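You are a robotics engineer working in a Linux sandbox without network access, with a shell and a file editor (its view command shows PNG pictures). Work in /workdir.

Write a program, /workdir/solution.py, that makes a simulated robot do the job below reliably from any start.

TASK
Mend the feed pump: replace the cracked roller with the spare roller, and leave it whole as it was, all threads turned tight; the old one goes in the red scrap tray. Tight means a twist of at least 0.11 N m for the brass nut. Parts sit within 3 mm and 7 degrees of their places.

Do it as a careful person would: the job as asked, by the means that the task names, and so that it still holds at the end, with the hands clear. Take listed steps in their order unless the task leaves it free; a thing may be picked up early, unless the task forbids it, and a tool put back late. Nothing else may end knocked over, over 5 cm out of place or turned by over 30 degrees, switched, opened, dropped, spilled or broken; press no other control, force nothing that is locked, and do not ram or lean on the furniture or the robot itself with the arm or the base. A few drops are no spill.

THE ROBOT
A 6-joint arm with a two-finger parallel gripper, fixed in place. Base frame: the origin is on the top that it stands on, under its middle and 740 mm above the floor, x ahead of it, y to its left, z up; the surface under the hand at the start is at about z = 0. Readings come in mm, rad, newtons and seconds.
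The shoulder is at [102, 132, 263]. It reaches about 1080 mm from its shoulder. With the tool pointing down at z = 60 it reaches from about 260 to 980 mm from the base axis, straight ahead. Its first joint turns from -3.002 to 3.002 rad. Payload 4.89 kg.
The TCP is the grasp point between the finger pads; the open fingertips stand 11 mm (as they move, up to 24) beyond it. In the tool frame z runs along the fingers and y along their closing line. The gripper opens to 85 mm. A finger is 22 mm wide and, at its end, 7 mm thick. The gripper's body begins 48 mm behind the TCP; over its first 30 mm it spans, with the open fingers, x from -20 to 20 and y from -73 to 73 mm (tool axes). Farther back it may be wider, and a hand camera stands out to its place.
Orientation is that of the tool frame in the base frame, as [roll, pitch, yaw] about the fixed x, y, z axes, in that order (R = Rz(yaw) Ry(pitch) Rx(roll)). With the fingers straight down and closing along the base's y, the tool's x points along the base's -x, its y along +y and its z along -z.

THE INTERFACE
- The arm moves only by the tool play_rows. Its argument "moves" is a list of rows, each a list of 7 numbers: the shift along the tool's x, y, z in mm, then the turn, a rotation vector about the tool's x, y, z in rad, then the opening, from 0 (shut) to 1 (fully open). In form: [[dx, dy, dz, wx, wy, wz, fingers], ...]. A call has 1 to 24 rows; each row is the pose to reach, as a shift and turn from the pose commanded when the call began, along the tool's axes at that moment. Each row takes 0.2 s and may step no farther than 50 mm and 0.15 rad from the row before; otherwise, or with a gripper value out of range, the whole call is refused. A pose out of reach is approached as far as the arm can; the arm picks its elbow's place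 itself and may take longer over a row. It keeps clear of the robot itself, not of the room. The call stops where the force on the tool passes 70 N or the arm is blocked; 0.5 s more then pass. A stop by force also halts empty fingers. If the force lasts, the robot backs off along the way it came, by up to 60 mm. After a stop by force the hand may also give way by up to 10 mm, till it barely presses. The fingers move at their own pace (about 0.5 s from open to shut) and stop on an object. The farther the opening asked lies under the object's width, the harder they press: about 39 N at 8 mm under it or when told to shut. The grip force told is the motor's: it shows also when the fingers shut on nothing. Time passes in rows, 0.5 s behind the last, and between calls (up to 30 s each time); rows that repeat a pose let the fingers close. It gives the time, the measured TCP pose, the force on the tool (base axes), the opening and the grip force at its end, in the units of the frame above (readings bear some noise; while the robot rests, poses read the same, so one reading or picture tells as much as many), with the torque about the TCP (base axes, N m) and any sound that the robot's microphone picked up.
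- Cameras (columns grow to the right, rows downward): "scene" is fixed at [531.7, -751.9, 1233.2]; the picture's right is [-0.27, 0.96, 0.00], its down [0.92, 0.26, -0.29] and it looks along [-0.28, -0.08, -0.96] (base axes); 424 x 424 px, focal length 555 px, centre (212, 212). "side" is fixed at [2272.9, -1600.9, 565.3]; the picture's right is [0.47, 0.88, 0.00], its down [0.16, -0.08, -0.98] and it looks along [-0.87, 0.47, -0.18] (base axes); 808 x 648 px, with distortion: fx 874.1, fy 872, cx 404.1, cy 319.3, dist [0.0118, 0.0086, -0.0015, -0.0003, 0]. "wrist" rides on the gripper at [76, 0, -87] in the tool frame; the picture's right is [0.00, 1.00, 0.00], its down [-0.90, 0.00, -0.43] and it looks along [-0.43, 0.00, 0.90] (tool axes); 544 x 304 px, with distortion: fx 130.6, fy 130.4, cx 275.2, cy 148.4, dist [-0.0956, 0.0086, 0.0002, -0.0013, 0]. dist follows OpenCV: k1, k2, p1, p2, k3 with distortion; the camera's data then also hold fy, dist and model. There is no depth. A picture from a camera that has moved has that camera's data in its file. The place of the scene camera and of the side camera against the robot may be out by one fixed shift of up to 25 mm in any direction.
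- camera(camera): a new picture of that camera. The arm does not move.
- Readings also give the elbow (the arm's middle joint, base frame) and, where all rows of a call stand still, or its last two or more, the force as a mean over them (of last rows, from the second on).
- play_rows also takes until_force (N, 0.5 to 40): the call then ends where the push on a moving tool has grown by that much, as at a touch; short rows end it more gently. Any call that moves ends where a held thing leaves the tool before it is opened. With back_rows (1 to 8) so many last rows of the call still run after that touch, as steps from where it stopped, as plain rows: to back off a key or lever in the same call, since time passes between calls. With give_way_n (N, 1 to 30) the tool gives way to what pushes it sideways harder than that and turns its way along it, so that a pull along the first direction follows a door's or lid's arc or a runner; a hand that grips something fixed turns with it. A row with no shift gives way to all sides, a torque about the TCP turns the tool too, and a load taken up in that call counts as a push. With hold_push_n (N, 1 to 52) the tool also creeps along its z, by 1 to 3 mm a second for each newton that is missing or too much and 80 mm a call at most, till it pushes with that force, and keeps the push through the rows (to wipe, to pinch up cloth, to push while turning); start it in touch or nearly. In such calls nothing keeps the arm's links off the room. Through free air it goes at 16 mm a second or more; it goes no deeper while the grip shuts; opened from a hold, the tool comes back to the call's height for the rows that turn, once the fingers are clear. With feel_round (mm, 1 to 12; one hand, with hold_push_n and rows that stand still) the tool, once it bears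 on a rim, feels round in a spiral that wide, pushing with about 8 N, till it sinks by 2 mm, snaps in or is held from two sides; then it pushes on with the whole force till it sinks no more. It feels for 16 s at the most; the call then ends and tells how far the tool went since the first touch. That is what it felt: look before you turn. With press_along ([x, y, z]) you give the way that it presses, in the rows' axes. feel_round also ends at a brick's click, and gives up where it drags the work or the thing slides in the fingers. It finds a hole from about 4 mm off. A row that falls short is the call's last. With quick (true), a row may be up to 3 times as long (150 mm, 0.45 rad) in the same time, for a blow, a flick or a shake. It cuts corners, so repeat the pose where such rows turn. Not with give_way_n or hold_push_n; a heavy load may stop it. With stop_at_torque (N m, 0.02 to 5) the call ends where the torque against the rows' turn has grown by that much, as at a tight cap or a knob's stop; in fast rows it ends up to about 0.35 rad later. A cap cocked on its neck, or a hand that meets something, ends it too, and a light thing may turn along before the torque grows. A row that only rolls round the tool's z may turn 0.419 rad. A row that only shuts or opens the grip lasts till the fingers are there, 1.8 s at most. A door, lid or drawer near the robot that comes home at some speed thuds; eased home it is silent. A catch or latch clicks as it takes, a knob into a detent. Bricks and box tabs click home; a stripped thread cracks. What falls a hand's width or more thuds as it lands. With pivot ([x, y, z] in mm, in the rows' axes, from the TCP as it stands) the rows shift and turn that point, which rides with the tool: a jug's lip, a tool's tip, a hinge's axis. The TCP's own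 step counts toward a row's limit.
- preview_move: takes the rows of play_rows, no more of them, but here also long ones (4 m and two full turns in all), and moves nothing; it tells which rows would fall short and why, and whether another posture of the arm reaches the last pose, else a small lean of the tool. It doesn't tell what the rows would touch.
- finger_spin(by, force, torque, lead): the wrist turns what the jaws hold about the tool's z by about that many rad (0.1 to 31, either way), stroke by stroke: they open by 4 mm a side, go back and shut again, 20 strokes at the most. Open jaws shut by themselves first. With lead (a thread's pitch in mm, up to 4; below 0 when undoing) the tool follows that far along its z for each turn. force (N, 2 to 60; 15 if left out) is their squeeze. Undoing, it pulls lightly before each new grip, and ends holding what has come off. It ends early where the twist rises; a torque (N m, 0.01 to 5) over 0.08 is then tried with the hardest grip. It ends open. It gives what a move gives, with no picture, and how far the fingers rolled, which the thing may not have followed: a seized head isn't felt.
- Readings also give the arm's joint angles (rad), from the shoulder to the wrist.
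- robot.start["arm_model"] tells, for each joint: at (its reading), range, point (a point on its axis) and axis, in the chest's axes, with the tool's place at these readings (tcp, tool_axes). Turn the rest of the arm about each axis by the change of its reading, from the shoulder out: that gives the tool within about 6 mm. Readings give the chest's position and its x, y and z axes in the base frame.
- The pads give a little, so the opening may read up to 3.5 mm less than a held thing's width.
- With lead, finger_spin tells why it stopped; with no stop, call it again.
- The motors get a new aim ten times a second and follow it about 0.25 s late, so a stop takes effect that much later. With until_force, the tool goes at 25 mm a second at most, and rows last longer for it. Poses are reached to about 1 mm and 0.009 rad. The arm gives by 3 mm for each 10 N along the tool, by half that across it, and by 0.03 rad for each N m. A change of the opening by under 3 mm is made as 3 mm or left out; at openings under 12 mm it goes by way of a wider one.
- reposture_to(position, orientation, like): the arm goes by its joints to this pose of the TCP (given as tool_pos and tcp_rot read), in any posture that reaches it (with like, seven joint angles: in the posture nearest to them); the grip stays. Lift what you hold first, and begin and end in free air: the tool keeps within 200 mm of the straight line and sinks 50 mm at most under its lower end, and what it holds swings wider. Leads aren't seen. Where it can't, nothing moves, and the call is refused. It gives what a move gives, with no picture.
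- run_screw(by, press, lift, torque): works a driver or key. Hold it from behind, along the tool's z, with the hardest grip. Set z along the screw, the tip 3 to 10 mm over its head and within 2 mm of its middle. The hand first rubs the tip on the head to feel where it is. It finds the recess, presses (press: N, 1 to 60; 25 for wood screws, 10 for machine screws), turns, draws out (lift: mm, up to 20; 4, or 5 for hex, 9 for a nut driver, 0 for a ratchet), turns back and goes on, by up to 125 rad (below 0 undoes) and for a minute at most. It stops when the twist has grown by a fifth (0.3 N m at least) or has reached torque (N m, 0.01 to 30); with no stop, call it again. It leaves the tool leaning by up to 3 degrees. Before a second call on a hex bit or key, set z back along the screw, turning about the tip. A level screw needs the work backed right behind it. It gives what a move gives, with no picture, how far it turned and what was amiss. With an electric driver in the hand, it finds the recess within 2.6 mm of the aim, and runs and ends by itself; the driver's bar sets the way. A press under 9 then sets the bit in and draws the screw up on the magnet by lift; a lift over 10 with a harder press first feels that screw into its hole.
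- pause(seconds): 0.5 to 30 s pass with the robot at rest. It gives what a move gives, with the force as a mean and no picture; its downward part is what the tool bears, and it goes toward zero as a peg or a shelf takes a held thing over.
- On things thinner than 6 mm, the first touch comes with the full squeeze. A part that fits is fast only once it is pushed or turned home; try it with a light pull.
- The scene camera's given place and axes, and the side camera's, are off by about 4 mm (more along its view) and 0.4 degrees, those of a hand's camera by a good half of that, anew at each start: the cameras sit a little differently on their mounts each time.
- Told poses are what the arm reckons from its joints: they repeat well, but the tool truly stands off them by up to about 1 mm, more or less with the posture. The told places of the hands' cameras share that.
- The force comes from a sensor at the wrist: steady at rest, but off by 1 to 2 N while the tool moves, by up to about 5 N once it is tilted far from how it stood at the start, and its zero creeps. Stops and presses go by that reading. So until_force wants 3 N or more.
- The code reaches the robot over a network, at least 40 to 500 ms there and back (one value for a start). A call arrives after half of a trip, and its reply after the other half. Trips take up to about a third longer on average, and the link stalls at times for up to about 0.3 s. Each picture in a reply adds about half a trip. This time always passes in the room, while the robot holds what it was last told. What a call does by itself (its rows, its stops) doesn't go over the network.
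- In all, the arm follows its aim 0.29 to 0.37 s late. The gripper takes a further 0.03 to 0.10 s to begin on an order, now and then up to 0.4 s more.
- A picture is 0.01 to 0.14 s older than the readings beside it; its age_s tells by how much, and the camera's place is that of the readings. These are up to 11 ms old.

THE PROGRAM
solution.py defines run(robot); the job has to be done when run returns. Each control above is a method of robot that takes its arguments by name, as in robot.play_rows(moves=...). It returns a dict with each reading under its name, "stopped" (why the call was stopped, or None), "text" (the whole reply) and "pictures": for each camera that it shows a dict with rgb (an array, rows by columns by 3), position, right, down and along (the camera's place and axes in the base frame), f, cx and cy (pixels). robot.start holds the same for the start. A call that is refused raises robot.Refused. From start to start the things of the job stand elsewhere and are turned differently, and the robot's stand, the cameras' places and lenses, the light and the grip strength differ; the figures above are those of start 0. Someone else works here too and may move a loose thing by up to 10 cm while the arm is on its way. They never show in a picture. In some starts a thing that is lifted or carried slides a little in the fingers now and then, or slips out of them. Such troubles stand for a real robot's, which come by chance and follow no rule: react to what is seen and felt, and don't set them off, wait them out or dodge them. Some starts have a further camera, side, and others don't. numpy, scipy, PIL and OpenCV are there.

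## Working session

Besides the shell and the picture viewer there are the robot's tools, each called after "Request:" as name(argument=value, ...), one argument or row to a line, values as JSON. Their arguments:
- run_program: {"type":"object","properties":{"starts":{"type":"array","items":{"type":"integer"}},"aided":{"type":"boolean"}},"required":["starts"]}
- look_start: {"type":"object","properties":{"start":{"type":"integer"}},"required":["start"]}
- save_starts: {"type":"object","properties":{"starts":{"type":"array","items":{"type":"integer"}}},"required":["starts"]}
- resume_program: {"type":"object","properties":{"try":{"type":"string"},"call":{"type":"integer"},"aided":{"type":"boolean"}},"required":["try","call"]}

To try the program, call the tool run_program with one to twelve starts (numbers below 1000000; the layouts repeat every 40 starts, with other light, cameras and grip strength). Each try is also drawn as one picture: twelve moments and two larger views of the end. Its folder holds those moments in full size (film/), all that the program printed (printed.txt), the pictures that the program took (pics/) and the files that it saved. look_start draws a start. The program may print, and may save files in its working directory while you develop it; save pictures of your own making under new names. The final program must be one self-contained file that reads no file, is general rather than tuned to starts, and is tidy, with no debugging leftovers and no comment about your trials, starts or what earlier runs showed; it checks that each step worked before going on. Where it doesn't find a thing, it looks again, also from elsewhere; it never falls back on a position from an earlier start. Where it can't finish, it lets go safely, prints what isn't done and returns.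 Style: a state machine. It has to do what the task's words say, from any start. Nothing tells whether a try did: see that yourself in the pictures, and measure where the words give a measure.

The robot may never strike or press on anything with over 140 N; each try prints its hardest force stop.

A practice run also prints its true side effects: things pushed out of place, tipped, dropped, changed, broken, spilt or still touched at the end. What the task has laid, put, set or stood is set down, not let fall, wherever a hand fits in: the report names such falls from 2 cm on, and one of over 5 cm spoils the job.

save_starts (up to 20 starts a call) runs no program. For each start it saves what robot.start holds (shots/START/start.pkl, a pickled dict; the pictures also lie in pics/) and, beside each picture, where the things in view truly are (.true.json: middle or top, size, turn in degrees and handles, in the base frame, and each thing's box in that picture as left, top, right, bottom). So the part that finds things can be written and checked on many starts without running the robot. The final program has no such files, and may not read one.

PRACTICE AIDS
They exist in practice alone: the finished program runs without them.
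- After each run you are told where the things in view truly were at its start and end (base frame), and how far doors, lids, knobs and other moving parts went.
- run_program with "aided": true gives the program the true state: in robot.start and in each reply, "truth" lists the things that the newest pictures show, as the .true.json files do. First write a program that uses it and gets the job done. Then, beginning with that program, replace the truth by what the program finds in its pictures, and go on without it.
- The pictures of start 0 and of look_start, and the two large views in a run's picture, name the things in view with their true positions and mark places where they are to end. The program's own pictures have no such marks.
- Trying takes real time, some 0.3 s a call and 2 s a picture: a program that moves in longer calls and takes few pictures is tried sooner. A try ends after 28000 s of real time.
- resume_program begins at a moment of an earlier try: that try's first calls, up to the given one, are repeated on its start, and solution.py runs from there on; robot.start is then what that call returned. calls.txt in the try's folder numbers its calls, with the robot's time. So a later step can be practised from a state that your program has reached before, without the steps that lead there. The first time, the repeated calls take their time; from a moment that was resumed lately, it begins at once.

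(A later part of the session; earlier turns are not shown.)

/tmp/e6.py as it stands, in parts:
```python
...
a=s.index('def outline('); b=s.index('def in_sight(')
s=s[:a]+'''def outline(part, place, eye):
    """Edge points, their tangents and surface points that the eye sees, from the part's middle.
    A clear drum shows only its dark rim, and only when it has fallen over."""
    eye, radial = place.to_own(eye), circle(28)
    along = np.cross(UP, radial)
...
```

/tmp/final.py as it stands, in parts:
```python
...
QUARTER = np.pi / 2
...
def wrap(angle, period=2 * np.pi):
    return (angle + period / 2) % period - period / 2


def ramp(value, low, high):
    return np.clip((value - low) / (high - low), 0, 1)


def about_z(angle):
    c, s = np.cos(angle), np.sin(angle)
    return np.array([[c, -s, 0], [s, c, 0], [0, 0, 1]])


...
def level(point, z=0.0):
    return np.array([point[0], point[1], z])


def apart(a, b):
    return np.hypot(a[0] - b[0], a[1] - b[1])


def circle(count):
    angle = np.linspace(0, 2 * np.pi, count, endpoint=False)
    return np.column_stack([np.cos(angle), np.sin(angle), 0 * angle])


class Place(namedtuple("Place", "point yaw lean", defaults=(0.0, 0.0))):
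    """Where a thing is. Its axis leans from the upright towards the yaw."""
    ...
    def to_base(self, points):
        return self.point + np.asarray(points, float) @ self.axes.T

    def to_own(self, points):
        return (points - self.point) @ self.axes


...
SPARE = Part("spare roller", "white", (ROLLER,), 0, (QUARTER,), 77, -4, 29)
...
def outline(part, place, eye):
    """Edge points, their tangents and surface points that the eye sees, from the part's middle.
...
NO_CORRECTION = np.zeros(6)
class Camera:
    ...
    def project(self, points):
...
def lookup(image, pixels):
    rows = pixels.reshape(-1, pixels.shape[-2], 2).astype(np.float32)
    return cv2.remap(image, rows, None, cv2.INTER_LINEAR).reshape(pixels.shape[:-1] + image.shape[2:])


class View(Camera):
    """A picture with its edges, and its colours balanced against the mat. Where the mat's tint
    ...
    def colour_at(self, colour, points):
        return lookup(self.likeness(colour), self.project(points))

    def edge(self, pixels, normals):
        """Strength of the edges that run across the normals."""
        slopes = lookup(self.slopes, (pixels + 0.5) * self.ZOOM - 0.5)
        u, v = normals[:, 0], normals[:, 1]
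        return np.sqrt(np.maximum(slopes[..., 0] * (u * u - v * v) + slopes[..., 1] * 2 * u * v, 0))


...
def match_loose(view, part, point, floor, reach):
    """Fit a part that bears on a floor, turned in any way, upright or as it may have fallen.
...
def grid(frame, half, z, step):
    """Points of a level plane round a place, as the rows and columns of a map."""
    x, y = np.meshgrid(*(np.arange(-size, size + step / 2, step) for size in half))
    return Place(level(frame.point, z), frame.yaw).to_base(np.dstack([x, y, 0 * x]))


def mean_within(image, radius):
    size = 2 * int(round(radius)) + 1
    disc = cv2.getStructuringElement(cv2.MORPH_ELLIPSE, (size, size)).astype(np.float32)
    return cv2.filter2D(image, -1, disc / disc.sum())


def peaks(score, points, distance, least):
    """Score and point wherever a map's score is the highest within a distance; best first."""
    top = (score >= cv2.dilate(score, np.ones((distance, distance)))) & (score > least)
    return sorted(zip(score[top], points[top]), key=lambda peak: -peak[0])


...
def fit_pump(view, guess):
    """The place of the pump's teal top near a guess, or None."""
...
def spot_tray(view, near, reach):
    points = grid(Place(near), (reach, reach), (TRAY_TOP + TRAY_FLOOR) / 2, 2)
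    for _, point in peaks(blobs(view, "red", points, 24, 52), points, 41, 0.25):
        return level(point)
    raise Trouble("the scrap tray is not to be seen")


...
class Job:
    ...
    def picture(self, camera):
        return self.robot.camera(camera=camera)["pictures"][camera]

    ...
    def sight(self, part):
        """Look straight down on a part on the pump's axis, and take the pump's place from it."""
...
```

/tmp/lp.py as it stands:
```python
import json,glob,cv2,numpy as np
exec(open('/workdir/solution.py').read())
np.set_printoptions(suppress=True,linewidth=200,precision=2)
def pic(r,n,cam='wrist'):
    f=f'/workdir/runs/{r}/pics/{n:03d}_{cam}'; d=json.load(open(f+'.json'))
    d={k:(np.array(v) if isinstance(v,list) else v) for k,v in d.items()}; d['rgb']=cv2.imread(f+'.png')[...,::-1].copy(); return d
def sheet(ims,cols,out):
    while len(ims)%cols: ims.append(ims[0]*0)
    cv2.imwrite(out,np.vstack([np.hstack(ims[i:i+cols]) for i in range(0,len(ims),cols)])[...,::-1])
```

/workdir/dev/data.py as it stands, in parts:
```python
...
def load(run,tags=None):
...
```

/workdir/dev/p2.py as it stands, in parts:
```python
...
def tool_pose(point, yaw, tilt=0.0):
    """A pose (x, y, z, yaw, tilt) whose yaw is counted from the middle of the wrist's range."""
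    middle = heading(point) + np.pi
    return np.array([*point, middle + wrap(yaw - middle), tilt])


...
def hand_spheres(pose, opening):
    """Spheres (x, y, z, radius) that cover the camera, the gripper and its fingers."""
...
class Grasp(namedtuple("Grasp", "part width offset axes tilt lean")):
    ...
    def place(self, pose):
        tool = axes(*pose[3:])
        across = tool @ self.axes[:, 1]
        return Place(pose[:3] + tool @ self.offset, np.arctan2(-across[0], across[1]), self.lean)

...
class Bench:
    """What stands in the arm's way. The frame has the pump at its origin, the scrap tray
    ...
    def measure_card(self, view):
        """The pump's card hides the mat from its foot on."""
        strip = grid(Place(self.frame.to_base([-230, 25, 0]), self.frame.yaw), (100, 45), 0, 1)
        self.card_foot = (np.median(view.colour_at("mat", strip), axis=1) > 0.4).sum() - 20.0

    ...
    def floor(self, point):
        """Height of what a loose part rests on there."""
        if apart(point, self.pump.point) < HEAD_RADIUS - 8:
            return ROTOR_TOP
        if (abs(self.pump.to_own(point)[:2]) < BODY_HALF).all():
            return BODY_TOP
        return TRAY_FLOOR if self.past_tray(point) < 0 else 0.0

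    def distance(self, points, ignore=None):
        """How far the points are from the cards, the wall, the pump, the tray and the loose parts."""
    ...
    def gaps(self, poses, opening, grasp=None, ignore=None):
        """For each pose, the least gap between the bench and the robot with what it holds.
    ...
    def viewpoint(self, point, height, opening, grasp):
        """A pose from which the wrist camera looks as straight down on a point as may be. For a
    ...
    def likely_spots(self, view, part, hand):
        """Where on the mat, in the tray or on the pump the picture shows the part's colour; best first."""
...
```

View /tmp/a.png

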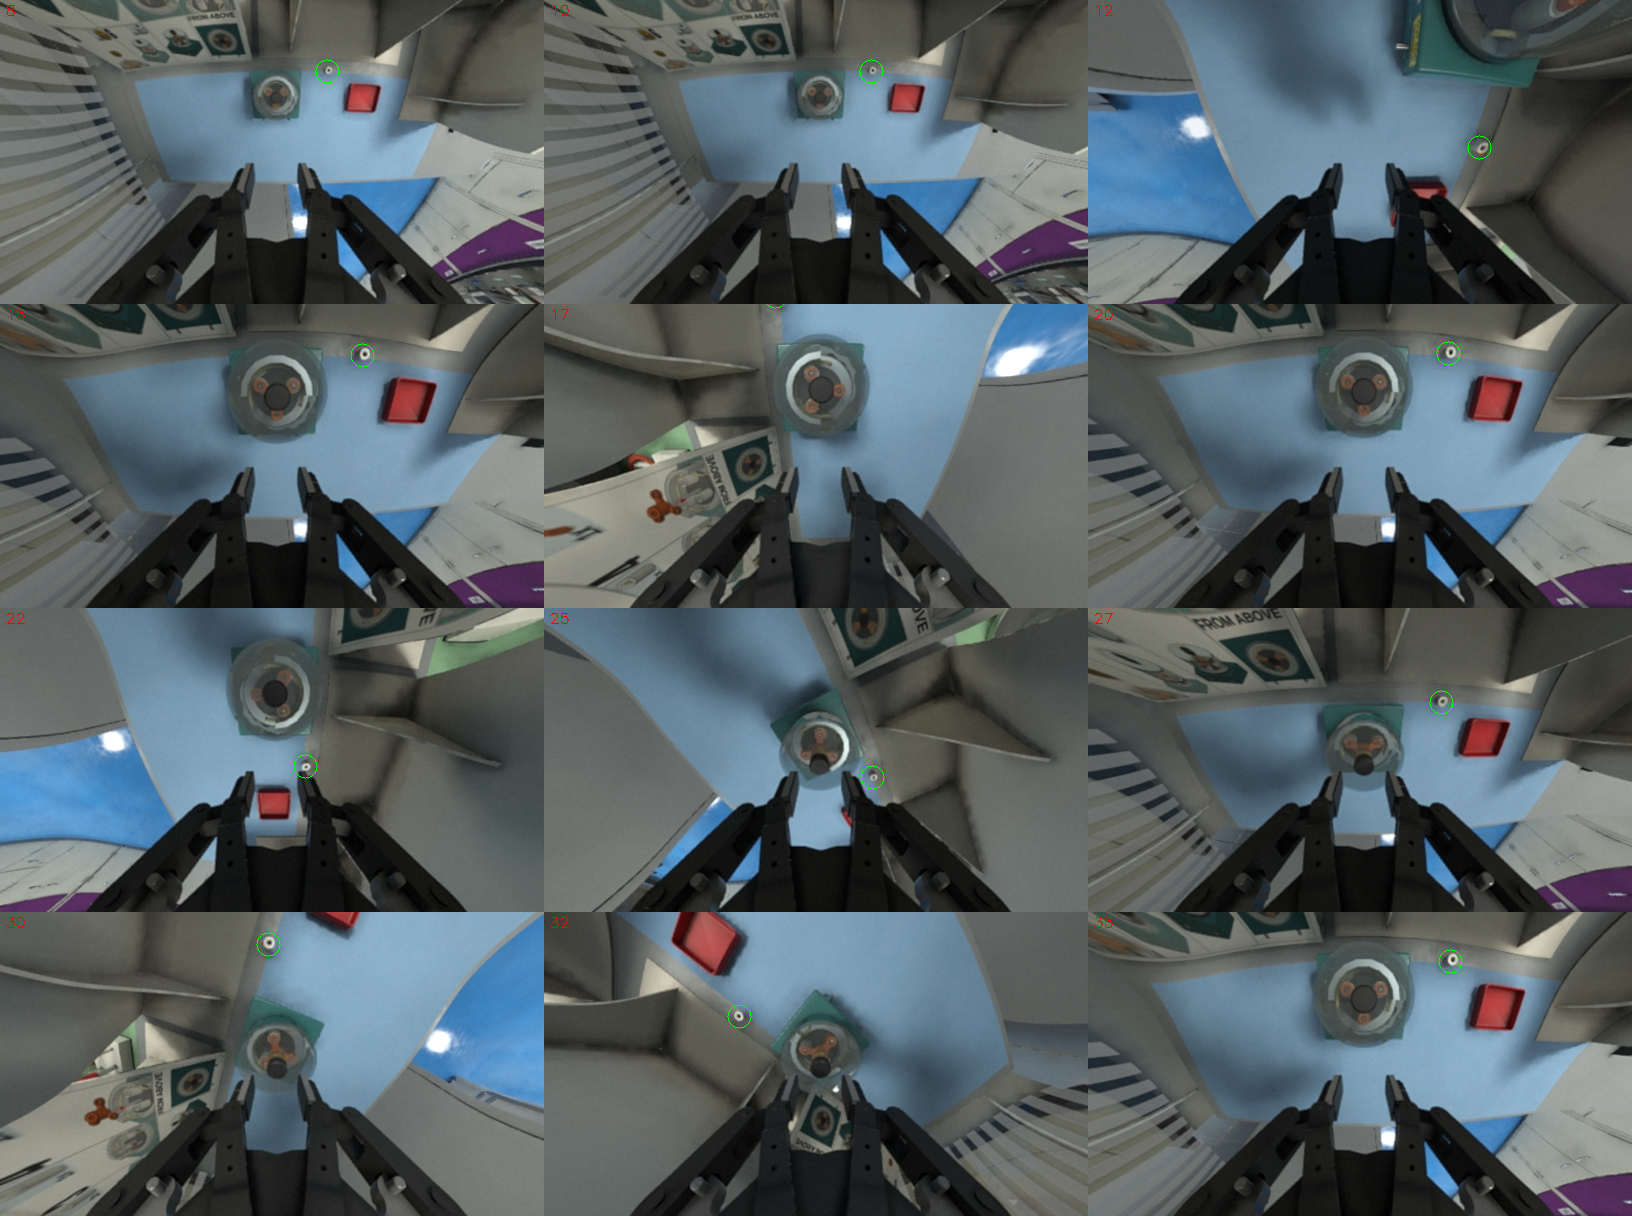

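```bash
cd /workdir; cat > /tmp/q.py <<'E'
exec(open('/tmp/lp.py').read())
r='029_start2033'
tint=View(pic(r,5)).mat_tint
v=View(pic(r,10),NO_CORRECTION,tint)
B=Bench(fit_pump(v,Place(np.array([165.,-760,0]),0.)))
B.tray=spot_tray(v,B.frame.to_base([200,-60,0]),260); B.measure_card(v); print(B.frame,B.tray,B.card_foot)
def hand(p):
    yaw=np.arctan2(p['right'][1],p['right'][0])+QUARTER
    return tool_pose(p['position']-about_z(yaw)@[76,0,87],yaw)
print(B.likely_spots(v,SPARE,hand_spheres(hand(pic(r,10)),42))[:5])
import os
for n in sorted(int(f[:3]) for f in os.listdir(f'runs/{r}/pics') if f.endswith('wrist.png')):
    if n==12 or n>=209:
        p=pic(r,n); v=View(p,NO_CORRECTION,tint)
        s=match_loose(v,SPARE,np.array([313,-692,12.]),0,12)
        print(n,p['position'],B.frame.to_own(hand(p)[:3]).round(),round(wrap(hand(p)[3]-B.facing),2),s.place.point,round(s.place.lean,2),round(s.edge,2),round(s.colour,2),s.sure)
pt=np.array([313,-692,10.])
for h in (80,45):
    print(h,B.frame.to_own(B.viewpoint(pt,h,42,None)[:3]))
    for aside,turn in [(0,0),(36,0),(76,0),(50,1.6),(50,-1.6),(100,1.6),(100,-1.6)]:
        out=[]
        for rise in (0,40,100):
            eye,yaw=pt+about_z(B.facing)@[aside,0,h+rise],B.facing+turn
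            out.append(round(B.gaps([tool_pose(eye-about_z(yaw)@[76,0,0],yaw)],42)[0]))
        print(aside,turn,out)
E
python3 /tmp/q.py
```

```text
Place(point=array([ 163.97, -754.01,    0.  ]), yaw=np.float64(0.005000000000000671), lean=0.0) [ 434.27 -761.      0.  ] 65.0
[array([  239.62, -1083.63,    14.  ]), array([  411.61, -1080.77,    14.  ]), array([  643.6 , -1079.61,    15.  ]), array([ 228.67, -693.68,   75.  ]), array([  483.61, -1080.41,    14.  ])]
12 [ 242.2 -865.3  174.5] [ 154. -110.   88.] 1.59 [ 310.54 -691.47   10.  ] 0.0 0.58 0.92 True
209 [ 163.8 -761.4  206.9] [ -1. -83. 120.] -0.01 [ 313.25 -690.31   10.  ] 0.0 0.58 1.0 True
211 [ 231.2 -884.2  140. ] [  -9. -128.   53.] -1.61 [ 315.01 -689.89    9.  ] 1.57 0.12 0.24 False
214 [ 162.5 -738.1  424.5] [ -3. -60. 338.] -0.02 [ 311.78 -688.97   10.  ] 0.0 0.52 0.99 True
216 [ 412.1 -862.6  175.2] [ 172. -106.   88.] -1.62 [ 313.32 -692.51   10.  ] 0.0 0.55 0.82 True
218 [ 185.4 -789.3  242.3] [  20. -111.  155.] -0.01 [ 312.95 -690.12   10.  ] 0.0 0.59 0.99 True
228 [ 161.9 -738.3  425.6] [ -3. -60. 339.] -0.01 [ 315.97 -687.08    9.  ] 1.57 0.53 0.9 True
230 [ 194.3 -787.3  193.7] [  29. -109.  107.] -0.01 [ 313.23 -690.07   10.  ] 0.0 0.41 0.7 True
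233 [ 162.5 -738.   425.9] [ -2. -60. 339.] -0.01 [ 311.1  -689.21   10.  ] 0.0 0.43 0.94 True
235 [ 192.4 -790.2  194.4] [  27. -112.  107.] -0.01 [ 312.59 -690.18   10.  ] 0.0 0.37 0.58 True
239 [ 162.1 -738.1  425.5] [ -3. -60. 338.] -0.01 [ 311.66 -689.27   10.  ] 0.0 0.38 0.91 True
241 [ 194.9 -786.   194.2] [  30. -108.  107.] -0.01 [ 312.86 -690.05   10.  ] 0.0 0.44 0.8 True
243 [ 162.9 -737.7  424.9] [ -2. -60. 338.] -0.01 [ 311.73 -688.76   10.  ] 0.0 0.39 0.9 True
245 [ 188.7 -785.8  229.2] [  24. -108.  142.] -0.01 [ 312.73 -690.08   10.  ] 0.0 0.57 0.99 True
247 [ 163.9 -737.1  424.7] [ -1. -59. 338.] -0.01 [ 316.18 -687.97    9.  ] 1.57 0.5 0.79 True
249 [ 191.1 -788.   193.4] [  26. -110.  106.] -0.01 [ 312.76 -691.5    10.  ] 0.0 0.17 0.72 True
80 [149.34 -14.74  90.  ]
0 0 [16, 35, 48]
36 0 [-1, 4, 15]
76 0 [-10, -12, -2]
50 1.6 [-19, -15, -11]
50 -1.6 [-19, -15, -11]
100 1.6 [-18, -19, -12]
100 -1.6 [-18, -19, -12]
45 [149.34 -14.74  95.  ]
0 0 [1, 18, 43]
36 0 [-5, 0, 7]
76 0 [-14, -9, -23]
50 1.6 [-21, -18, -16]
50 -1.6 [-21, -18, -16]
100 1.6 [-21, -19, -17]
100 -1.6 [-21, -19, -17]
```

View /tmp/b.png

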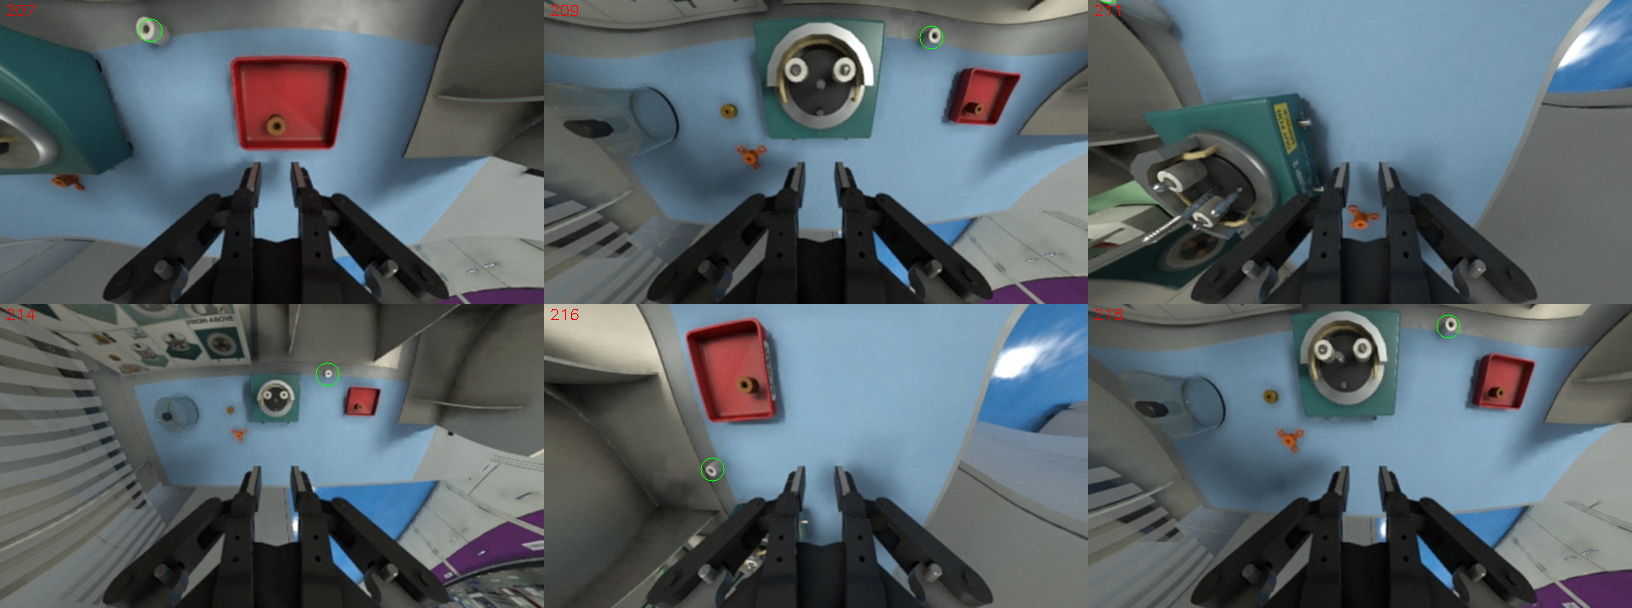

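```bash
cd /workdir; cat dev/data.py; ls runs | wc -l; cat /tmp/st.py; cat > /tmp/q.py <<'E'
exec(open('/tmp/lp.py').read())
for s in range(40):
    T={x['name']:x for x in json.load(open(f'/workdir/shots/{s}/pics/000_scene.true.json'))['things']}
    F=Place(level(T['pump cover']['centre']),np.radians(T['pump cover']['yaw']))
    print(s,F.to_own(np.array(T['spare roller']['centre']))[:2].round().astype(int).tolist(),end='; ')
E
python3 /tmp/q.py
```

```text
import json,glob,numpy as np,cv2
def load(run,tags=None):
    out=[]
    files=sorted([f[:-4] for f in glob.glob(run+'/pics/*.png') if '/000_' not in f],key=lambda f:int(f.split('/')[-1].split('_')[0]))
    for l,f in zip(open(run+'/shots.jsonl'),files):
        d=json.loads(l)
        if tags and d['tag'] not in tags: continue
        p=json.load(open(f+'.json')); p['rgb']=cv2.imread(f+'.png')[...,::-1].copy()
        d['pic']=p; d['T']={x['name']:x for x in d['truth']}; d['run']=run; out.append(d)
    return out
RUNS=[r for r in sorted(glob.glob('/workdir/runs/010_*')) if '67' not in r]+['/workdir/runs/009_start1','/workdir/runs/009_start3']
def sheet(ims,cols,out):
    h=max(i.shape[0] for i in ims); w=max(i.shape[1] for i in ims)
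    M=np.zeros((h*((len(ims)+cols-1)//cols),w*cols,3),np.uint8)
    for k,i in enumerate(ims): M[h*(k//cols):h*(k//cols)+i.shape[0],w*(k%cols):w*(k%cols)+i.shape[1]]=i
    cv2.imwrite(out,M[...,::-1])
import re
def mount_of(run):
    m=re.findall(r'# MOUNT (\[.*?\]) (\[.*?\])',open(run+'/trace.txt').read())
    return np.array(eval(m[-1][0])+list(np.radians(eval(m[-1][1])))) if m else None
147
import glob,re,collections,numpy as np,sys
D=collections.defaultdict(list)
for r in sorted(glob.glob('/workdir/runs/'+sys.argv[1]+'_*')):
    try: L=open(r+'/trace.txt').read().split('\n')
    except: continue
    for l in L:
        m=re.match(r'\s+# M (\S+) (\S+) e([\d.]+) c([\d.]+).*err (\[.*?\])',l)
        if m and m.group(1) in ('sight','in_seat','take','check_grasp'):
            e=eval(m.group(5)); D[m.group(2),m.group(1),np.hypot(e[0],e[1])<3].append((float(m.group(3)),float(m.group(4)),r[-12:]))
for k,v in sorted(D.items()):
    a=np.array([x[:2] for x in v]); q=[0,5,50] if k[2] else [50,95,100]
    print(k,len(v),'e',np.percentile(a[:,0],q).round(2),'c',np.percentile(a[:,1],q).round(2),'s',np.percentile(a[:,1]*a[:,0],q).round(2))
0 [-151, -74]; 1 [-196, -54]; 2 [-201, -85]; 3 [-208, -45]; 4 [-58, -143]; 5 [-65, -125]; 6 [-199, -69]; 7 [-118, -100]; 8 [-129, 40]; 9 [-99, -75]; 10 [-174, -64]; 11 [-65, -136]; 12 [-222, -42]; 13 [-70, -127]; 14 [180, 6]; 15 [73, -161]; 16 [-166, -68]; 17 [108, -1]; 18 [-93, -113]; 19 [133, -20]; 20 [173, 45]; 21 [-93, -112]; 22 [173, 0]; 23 [-185, -23]; 24 [-25, -123]; 25 [-99, -44]; 26 [-131, -29]; 27 [-108, -22]; 28 [-146, -22]; 29 [-143, -40]; 30 [-62, -186]; 31 [-122, -96]; 32 [-190, -27]; 33 [148, 68]; 34 [-123, -121]; 35 [-122, 35]; 36 [132, 16]; 37 [-167, -78]; 38 [-228, 8]; 39 [-132, -131]; 
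```

```bash
cd /workdir; cat >> /tmp/lp.py <<'E'
import os
def truth(s):
    T={x['name']:x for x in json.load(open(f'/workdir/shots/{s%40}/pics/000_scene.true.json'))['things']}
    return T,Place(level(T['pump cover']['centre']),np.radians(T['pump cover']['yaw']))
def hand(p):
    yaw=np.arctan2(p['right'][1],p['right'][0])+QUARTER
    return tool_pose(p['position']-about_z(yaw)@[76,0,87],yaw)
def wrists(r): return sorted(int(f.split('_')[0]) for f in os.listdir(f'/workdir/runs/{r}/pics') if f.endswith('wrist.png'))
def vantages():
    out={}
    for r in sorted(os.listdir('/workdir/runs')):
        if '_start' not in r or not os.path.isdir(f'/workdir/runs/{r}/pics'): continue
        s=int(r.split('start')[1]); T,F=truth(s)
        for n in wrists(r)[1:5]:
            d=json.load(open(f'/workdir/runs/{r}/pics/{n:03d}_wrist.json')); o=F.to_own(np.array(d['position']))
            if n<16 and o[2]>400 and np.hypot(o[0],o[1]-16)<15: out[s]=(r,n)
    return out
E
cat > /tmp/q.py <<'E'
exec(open('/tmp/lp.py').read())
V=vantages(); print(len(V),sorted({s%40 for s in V}))
ims=[]
for s in [s for s in V if s%40 in (33,20,8,35)][:9]:
    r,n=V[s]; T,F=truth(s); v=View(pic(r,n)); pts=grid(Place(F.to_base([0,-130,0]),F.yaw),(480,230),15,2)
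    rgb=lookup(v.picture['rgb'],v.project(pts)); w=v.colour_at('white',pts); L=lookup(v.light,v.project(pts))
    c=F.to_own(np.array(T['spare roller']['centre'])); i,j=int((c[1]+360)/2),int((c[0]+480)/2)
    print(s,r,L[i-6:i+7,j-6:j+7].max().round(2),np.median(L[215:222,280:420]).round(2),np.median(L[16:22,100:400]).round(2))
    ims.append(np.hstack([rgb,np.dstack([w*255]*3).astype(np.uint8),np.dstack([ramp(L,-1,.6)*255]*3).astype(np.uint8)])[::-1])
sheet(ims[:6],1,'/tmp/a.png')
E
python3 /tmp/q.py
```

```text
77 [0, 1, 2, 3, 4, 5, 6, 7, 8, 9, 10, 11, 12, 13, 14, 15, 16, 17, 18, 19, 20, 21, 22, 23, 24, 25, 26, 27, 28, 29, 30, 31, 32, 33, 34, 35, 36, 37, 38, 39]
33 013_start33 0.25 -0.03 -0.15
35 014_start35 0.2 -0.03 -0.2
8 013_start8 0.21 -0.05 -0.16
20 025_start20 0.28 -0.05 -0.19
100 015_start100 0.31 -0.06 -0.17
2008 029_start2008 0.05 -0.1 -0.23
2020 029_start2020 0.32 -0.05 -0.17
2033 029_start2033 0.14 -0.02 -0.18
```

View /tmp/a.png

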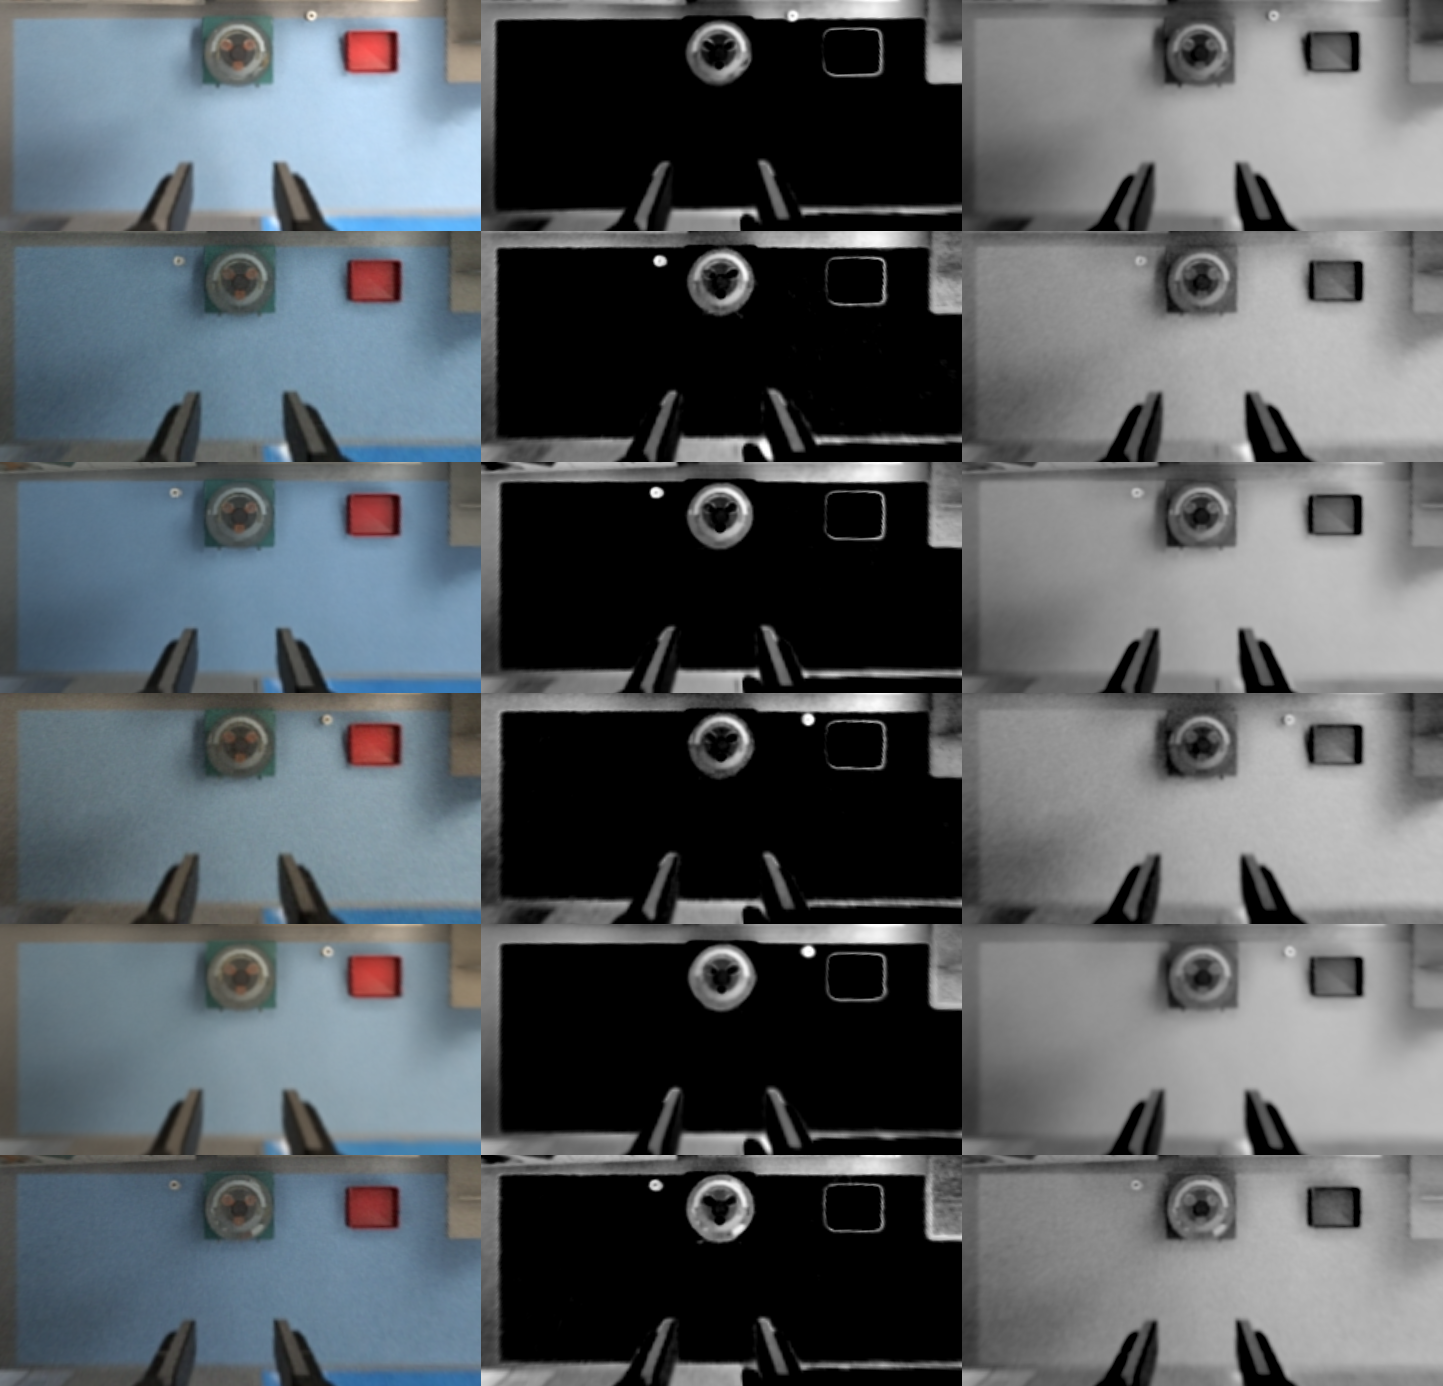

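```bash
cd /workdir; cat > /tmp/q.py <<'E'
exec(open('/tmp/lp.py').read())
V=vantages()
def specks(view,colour,points,radius):
    light=lookup(view.light,view.project(points))
    du,dv=np.gradient(light)
    uu,uv,vv=(mean_within(x,1.5*radius) for x in (du*du,du*dv,dv*dv))
    weakest=np.sqrt(np.maximum((uu+vv)/2-np.hypot((uu-vv)/2,uv),0))
    return weakest*radius,mean_within(view.colour_at(colour,points),radius)
rows=[]
for s,(r,n) in V.items():
    T,F=truth(s); p=pic(r,n); v=View(p); B=Bench(F); B.tray=F.to_base([270,-5,0]); B.measure_card(v)
    pts=grid(Place(F.to_base([0,-130,0]),F.yaw),(480,230),15,2)
    w,c=specks(v,'white',pts,4.5); H=hand_spheres(hand(p),42)
    def free(point):
        x,y,_=F.to_own(point); sight=np.linspace(point,v.eye,40)[2:-4]
        return y<(B.card_foot+15 if x<-60 else 95) and (np.linalg.norm(sight[:,None]-H[2:,:3],axis=2)>H[2:,3]).all() and B.distance(sight).min()>0
    P=[(sc,q) for sc,q in peaks(w*c,pts,15,0.01) if free(q)]
    t=np.array(T['spare roller']['centre'])
    tr=[(k,sc) for k,(sc,q) in enumerate(P) if apart(q,t)<14]; fa=[(round(float(sc),3),F.to_own(q)[:2].round().astype(int).tolist()) for sc,q in P if apart(q,t)>=14]
    rows.append((tr[0][1] if tr else 0,s,tr[0][0] if tr else None,fa[:3]))
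for x in sorted(rows,key=lambda x:x[0])[::3]: print(round(float(x[0]),3),*x[1:])
print([x for x in rows if x[1]%40==33]); print('ranks',np.bincount([x[2] if x[2] is not None else 20 for x in rows]))
E
python3 /tmp/q.py
```

```text
0.054 105 8 [(0.15, [318, -44]), (0.146, [318, 34]), (0.142, [90, -230])]
0.086 1025 2 [(0.165, [318, 34]), (0.158, [320, -44]), (0.047, [-70, -326])]
0.102 1032 2 [(0.115, [318, -42]), (0.104, [316, 38]), (0.062, [146, -334])]
0.115 30 2 [(0.148, [320, 34]), (0.131, [320, -44]), (0.041, [222, -44])]
0.118 104 1 [(0.127, [312, 34]), (0.113, [312, -44]), (0.11, [174, -320])]
0.127 50 4 [(0.245, [-106, 54]), (0.142, [324, 36]), (0.137, [-250, 52])]
0.13 46 2 [(0.157, [314, -44]), (0.154, [314, 36]), (0.115, [96, -228])]
0.132 44 3 [(0.249, [-110, 26]), (0.143, [320, 34]), (0.134, [322, -44])]
0.135 24 0 [(0.104, [80, -234]), (0.103, [312, 34]), (0.102, [310, -46])]
0.139 18 0 [(0.12, [314, -42]), (0.113, [86, -232]), (0.101, [312, 36])]
0.143 2005 0 [(0.13, [316, 38]), (0.122, [318, -44]), (0.097, [94, -226])]
0.148 2008 0 [(0.102, [316, -44]), (0.1, [316, 34]), (0.065, [426, -58])]
0.152 52 1 [(0.205, [-104, 76]), (0.123, [316, 36]), (0.099, [318, -42])]
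0.157 19 1 [(0.264, [-96, 48]), (0.134, [322, 34]), (0.125, [322, -44])]
0.164 2038 0 [(0.14, [-242, 66]), (0.135, [-318, 68]), (0.124, [316, 34])]
0.166 12 1 [(0.247, [-104, 72]), (0.158, [316, 34]), (0.141, [316, -46])]
0.185 22 0 [(0.119, [-318, 82]), (0.116, [-242, 78]), (0.111, [328, 38])]
0.197 49 0 [(0.142, [326, 36]), (0.129, [322, -42]), (0.122, [-124, -254])]
0.198 69 1 [(0.247, [-112, 72]), (0.149, [318, 38]), (0.133, [-258, 72])]
0.202 10 1 [(0.224, [-110, 56]), (0.117, [318, 36]), (0.111, [318, -42])]
0.208 1031 0 [(0.132, [318, 36]), (0.12, [318, -44]), (0.055, [78, -338])]
0.212 26 0 [(0.155, [316, 30]), (0.119, [314, -50]), (0.048, [26, -342])]
0.219 106 0 [(0.155, [324, 34]), (0.133, [326, -46]), (0.054, [36, -340])]
0.232 102 1 [(0.326, [-96, 76]), (0.145, [314, -46]), (0.142, [316, 32])]
0.243 1029 1 [(0.299, [-112, 70]), (0.175, [312, 36]), (0.166, [-258, 68])]
0.272 33 0 [(0.142, [312, 36]), (0.119, [314, -40]), (0.113, [80, -228])]
[(np.float32(0.2715768), 33, 0, [(0.142, [312, 36]), (0.119, [314, -40]), (0.113, [80, -228])]), (np.float32(0.25523114), 2033, 0, [(0.145, [324, 36]), (0.128, [320, -42]), (0.074, [76, -322])])]
ranks [39 15 13  5  1  2  1  0  1]
```

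```bash
cd /workdir; cat >> /tmp/lp.py <<'E'
def support(view,part,place):
    span=np.linspace(-1.5,1.5,31)
    edges,tangents,_=outline(part,place,view.eye); points=place.point+edges
    pixels,normals=view.project(points),view.normals(points,tangents)
    profile=view.edge(pixels+span[:,None,None]*normals,normals)
    miss,strength=span[profile.argmax(0)],profile.max(0)
    weight=strength/(strength+8)*(abs(miss)<span[-1])/(1+(miss/0.6)**2)
    facing=np.maximum(normals@circle(12)[:,:2].T,0)**2
    lines=(normals@circle(12)[:6,:2].T)**4
    return weight.mean(),(weight@lines/lines.sum(0)).min()
E
cat > /tmp/q.py <<'E'
exec(open('/tmp/lp.py').read())
r='029_start2033'; tint=View(pic(r,5)).mat_tint; T,F=truth(33); B=Bench(F); B.tray=F.to_base([270,-5,0]); ims=[]
for n,pt,reach in ((12,[239.6,-1083.6,14],12),(211,[235,-1083,10],8),(216,[411.6,-1080.8,14],12),(218,[185,-789,77],12),(230,[194,-787,77],8),(245,[189,-786,77],8)):
    p=pic(r,n); v=View(p,NO_CORRECTION,tint); pt=np.array(pt,float)
    s=match_loose(v,SPARE,pt,B.floor(pt),reach)
    print(n,B.floor(pt),s.place,round(s.edge,2),round(s.colour,2),s.sure,np.round(support(v,SPARE,s.place),2))
    c=v.project(s.place.point).astype(int); K=8; x0,y0=c[0]-30,c[1]-22
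    im=cv2.resize(p['rgb'][y0:y0+44,x0:x0+60],None,fx=K,fy=K,interpolation=cv2.INTER_CUBIC)
    for q in v.project(s.place.point+outline(SPARE,s.place,v.eye)[0]): cv2.circle(im,tuple(((q-[x0,y0]+.5)*K).astype(int).tolist()),1,(255,0,0),-1)
    ims.append(im)
sheet(ims,3,'/tmp/a.png')
E
python3 /tmp/q.py
```

```text
12 0.0 Place(point=array([  230.46, -1097.77,     9.  ]), yaw=np.float64(-0.04622932913329405), lean=1.5707963267948966) 0.24 0.62 True [0.23 0.21]
211 0.0 Place(point=array([  226.69, -1074.35,    10.  ]), yaw=np.float64(0.0), lean=0.0) 0.1 0.63 False [0.1  0.05]
216 0.0 Place(point=array([  417.2 , -1077.46,    10.  ]), yaw=np.float64(0.0), lean=0.0) 0.09 0.47 False [0.09 0.03]
218 67.0 Place(point=array([ 194.97, -785.58,   76.  ]), yaw=np.float64(-0.7189482122085176), lean=1.5707963267948966) 0.22 0.66 True [0.23 0.09]
230 54.0 Place(point=array([ 189.04, -791.14,   63.  ]), yaw=np.float64(-0.9153326037709069), lean=1.5707963267948966) 0.19 0.6 False [0.18 0.04]
245 67.0 Place(point=array([ 191.46, -789.06,   76.  ]), yaw=np.float64(2.308578121162019), lean=1.5707963267948966) 0.21 0.61 True [0.2  0.04]
```

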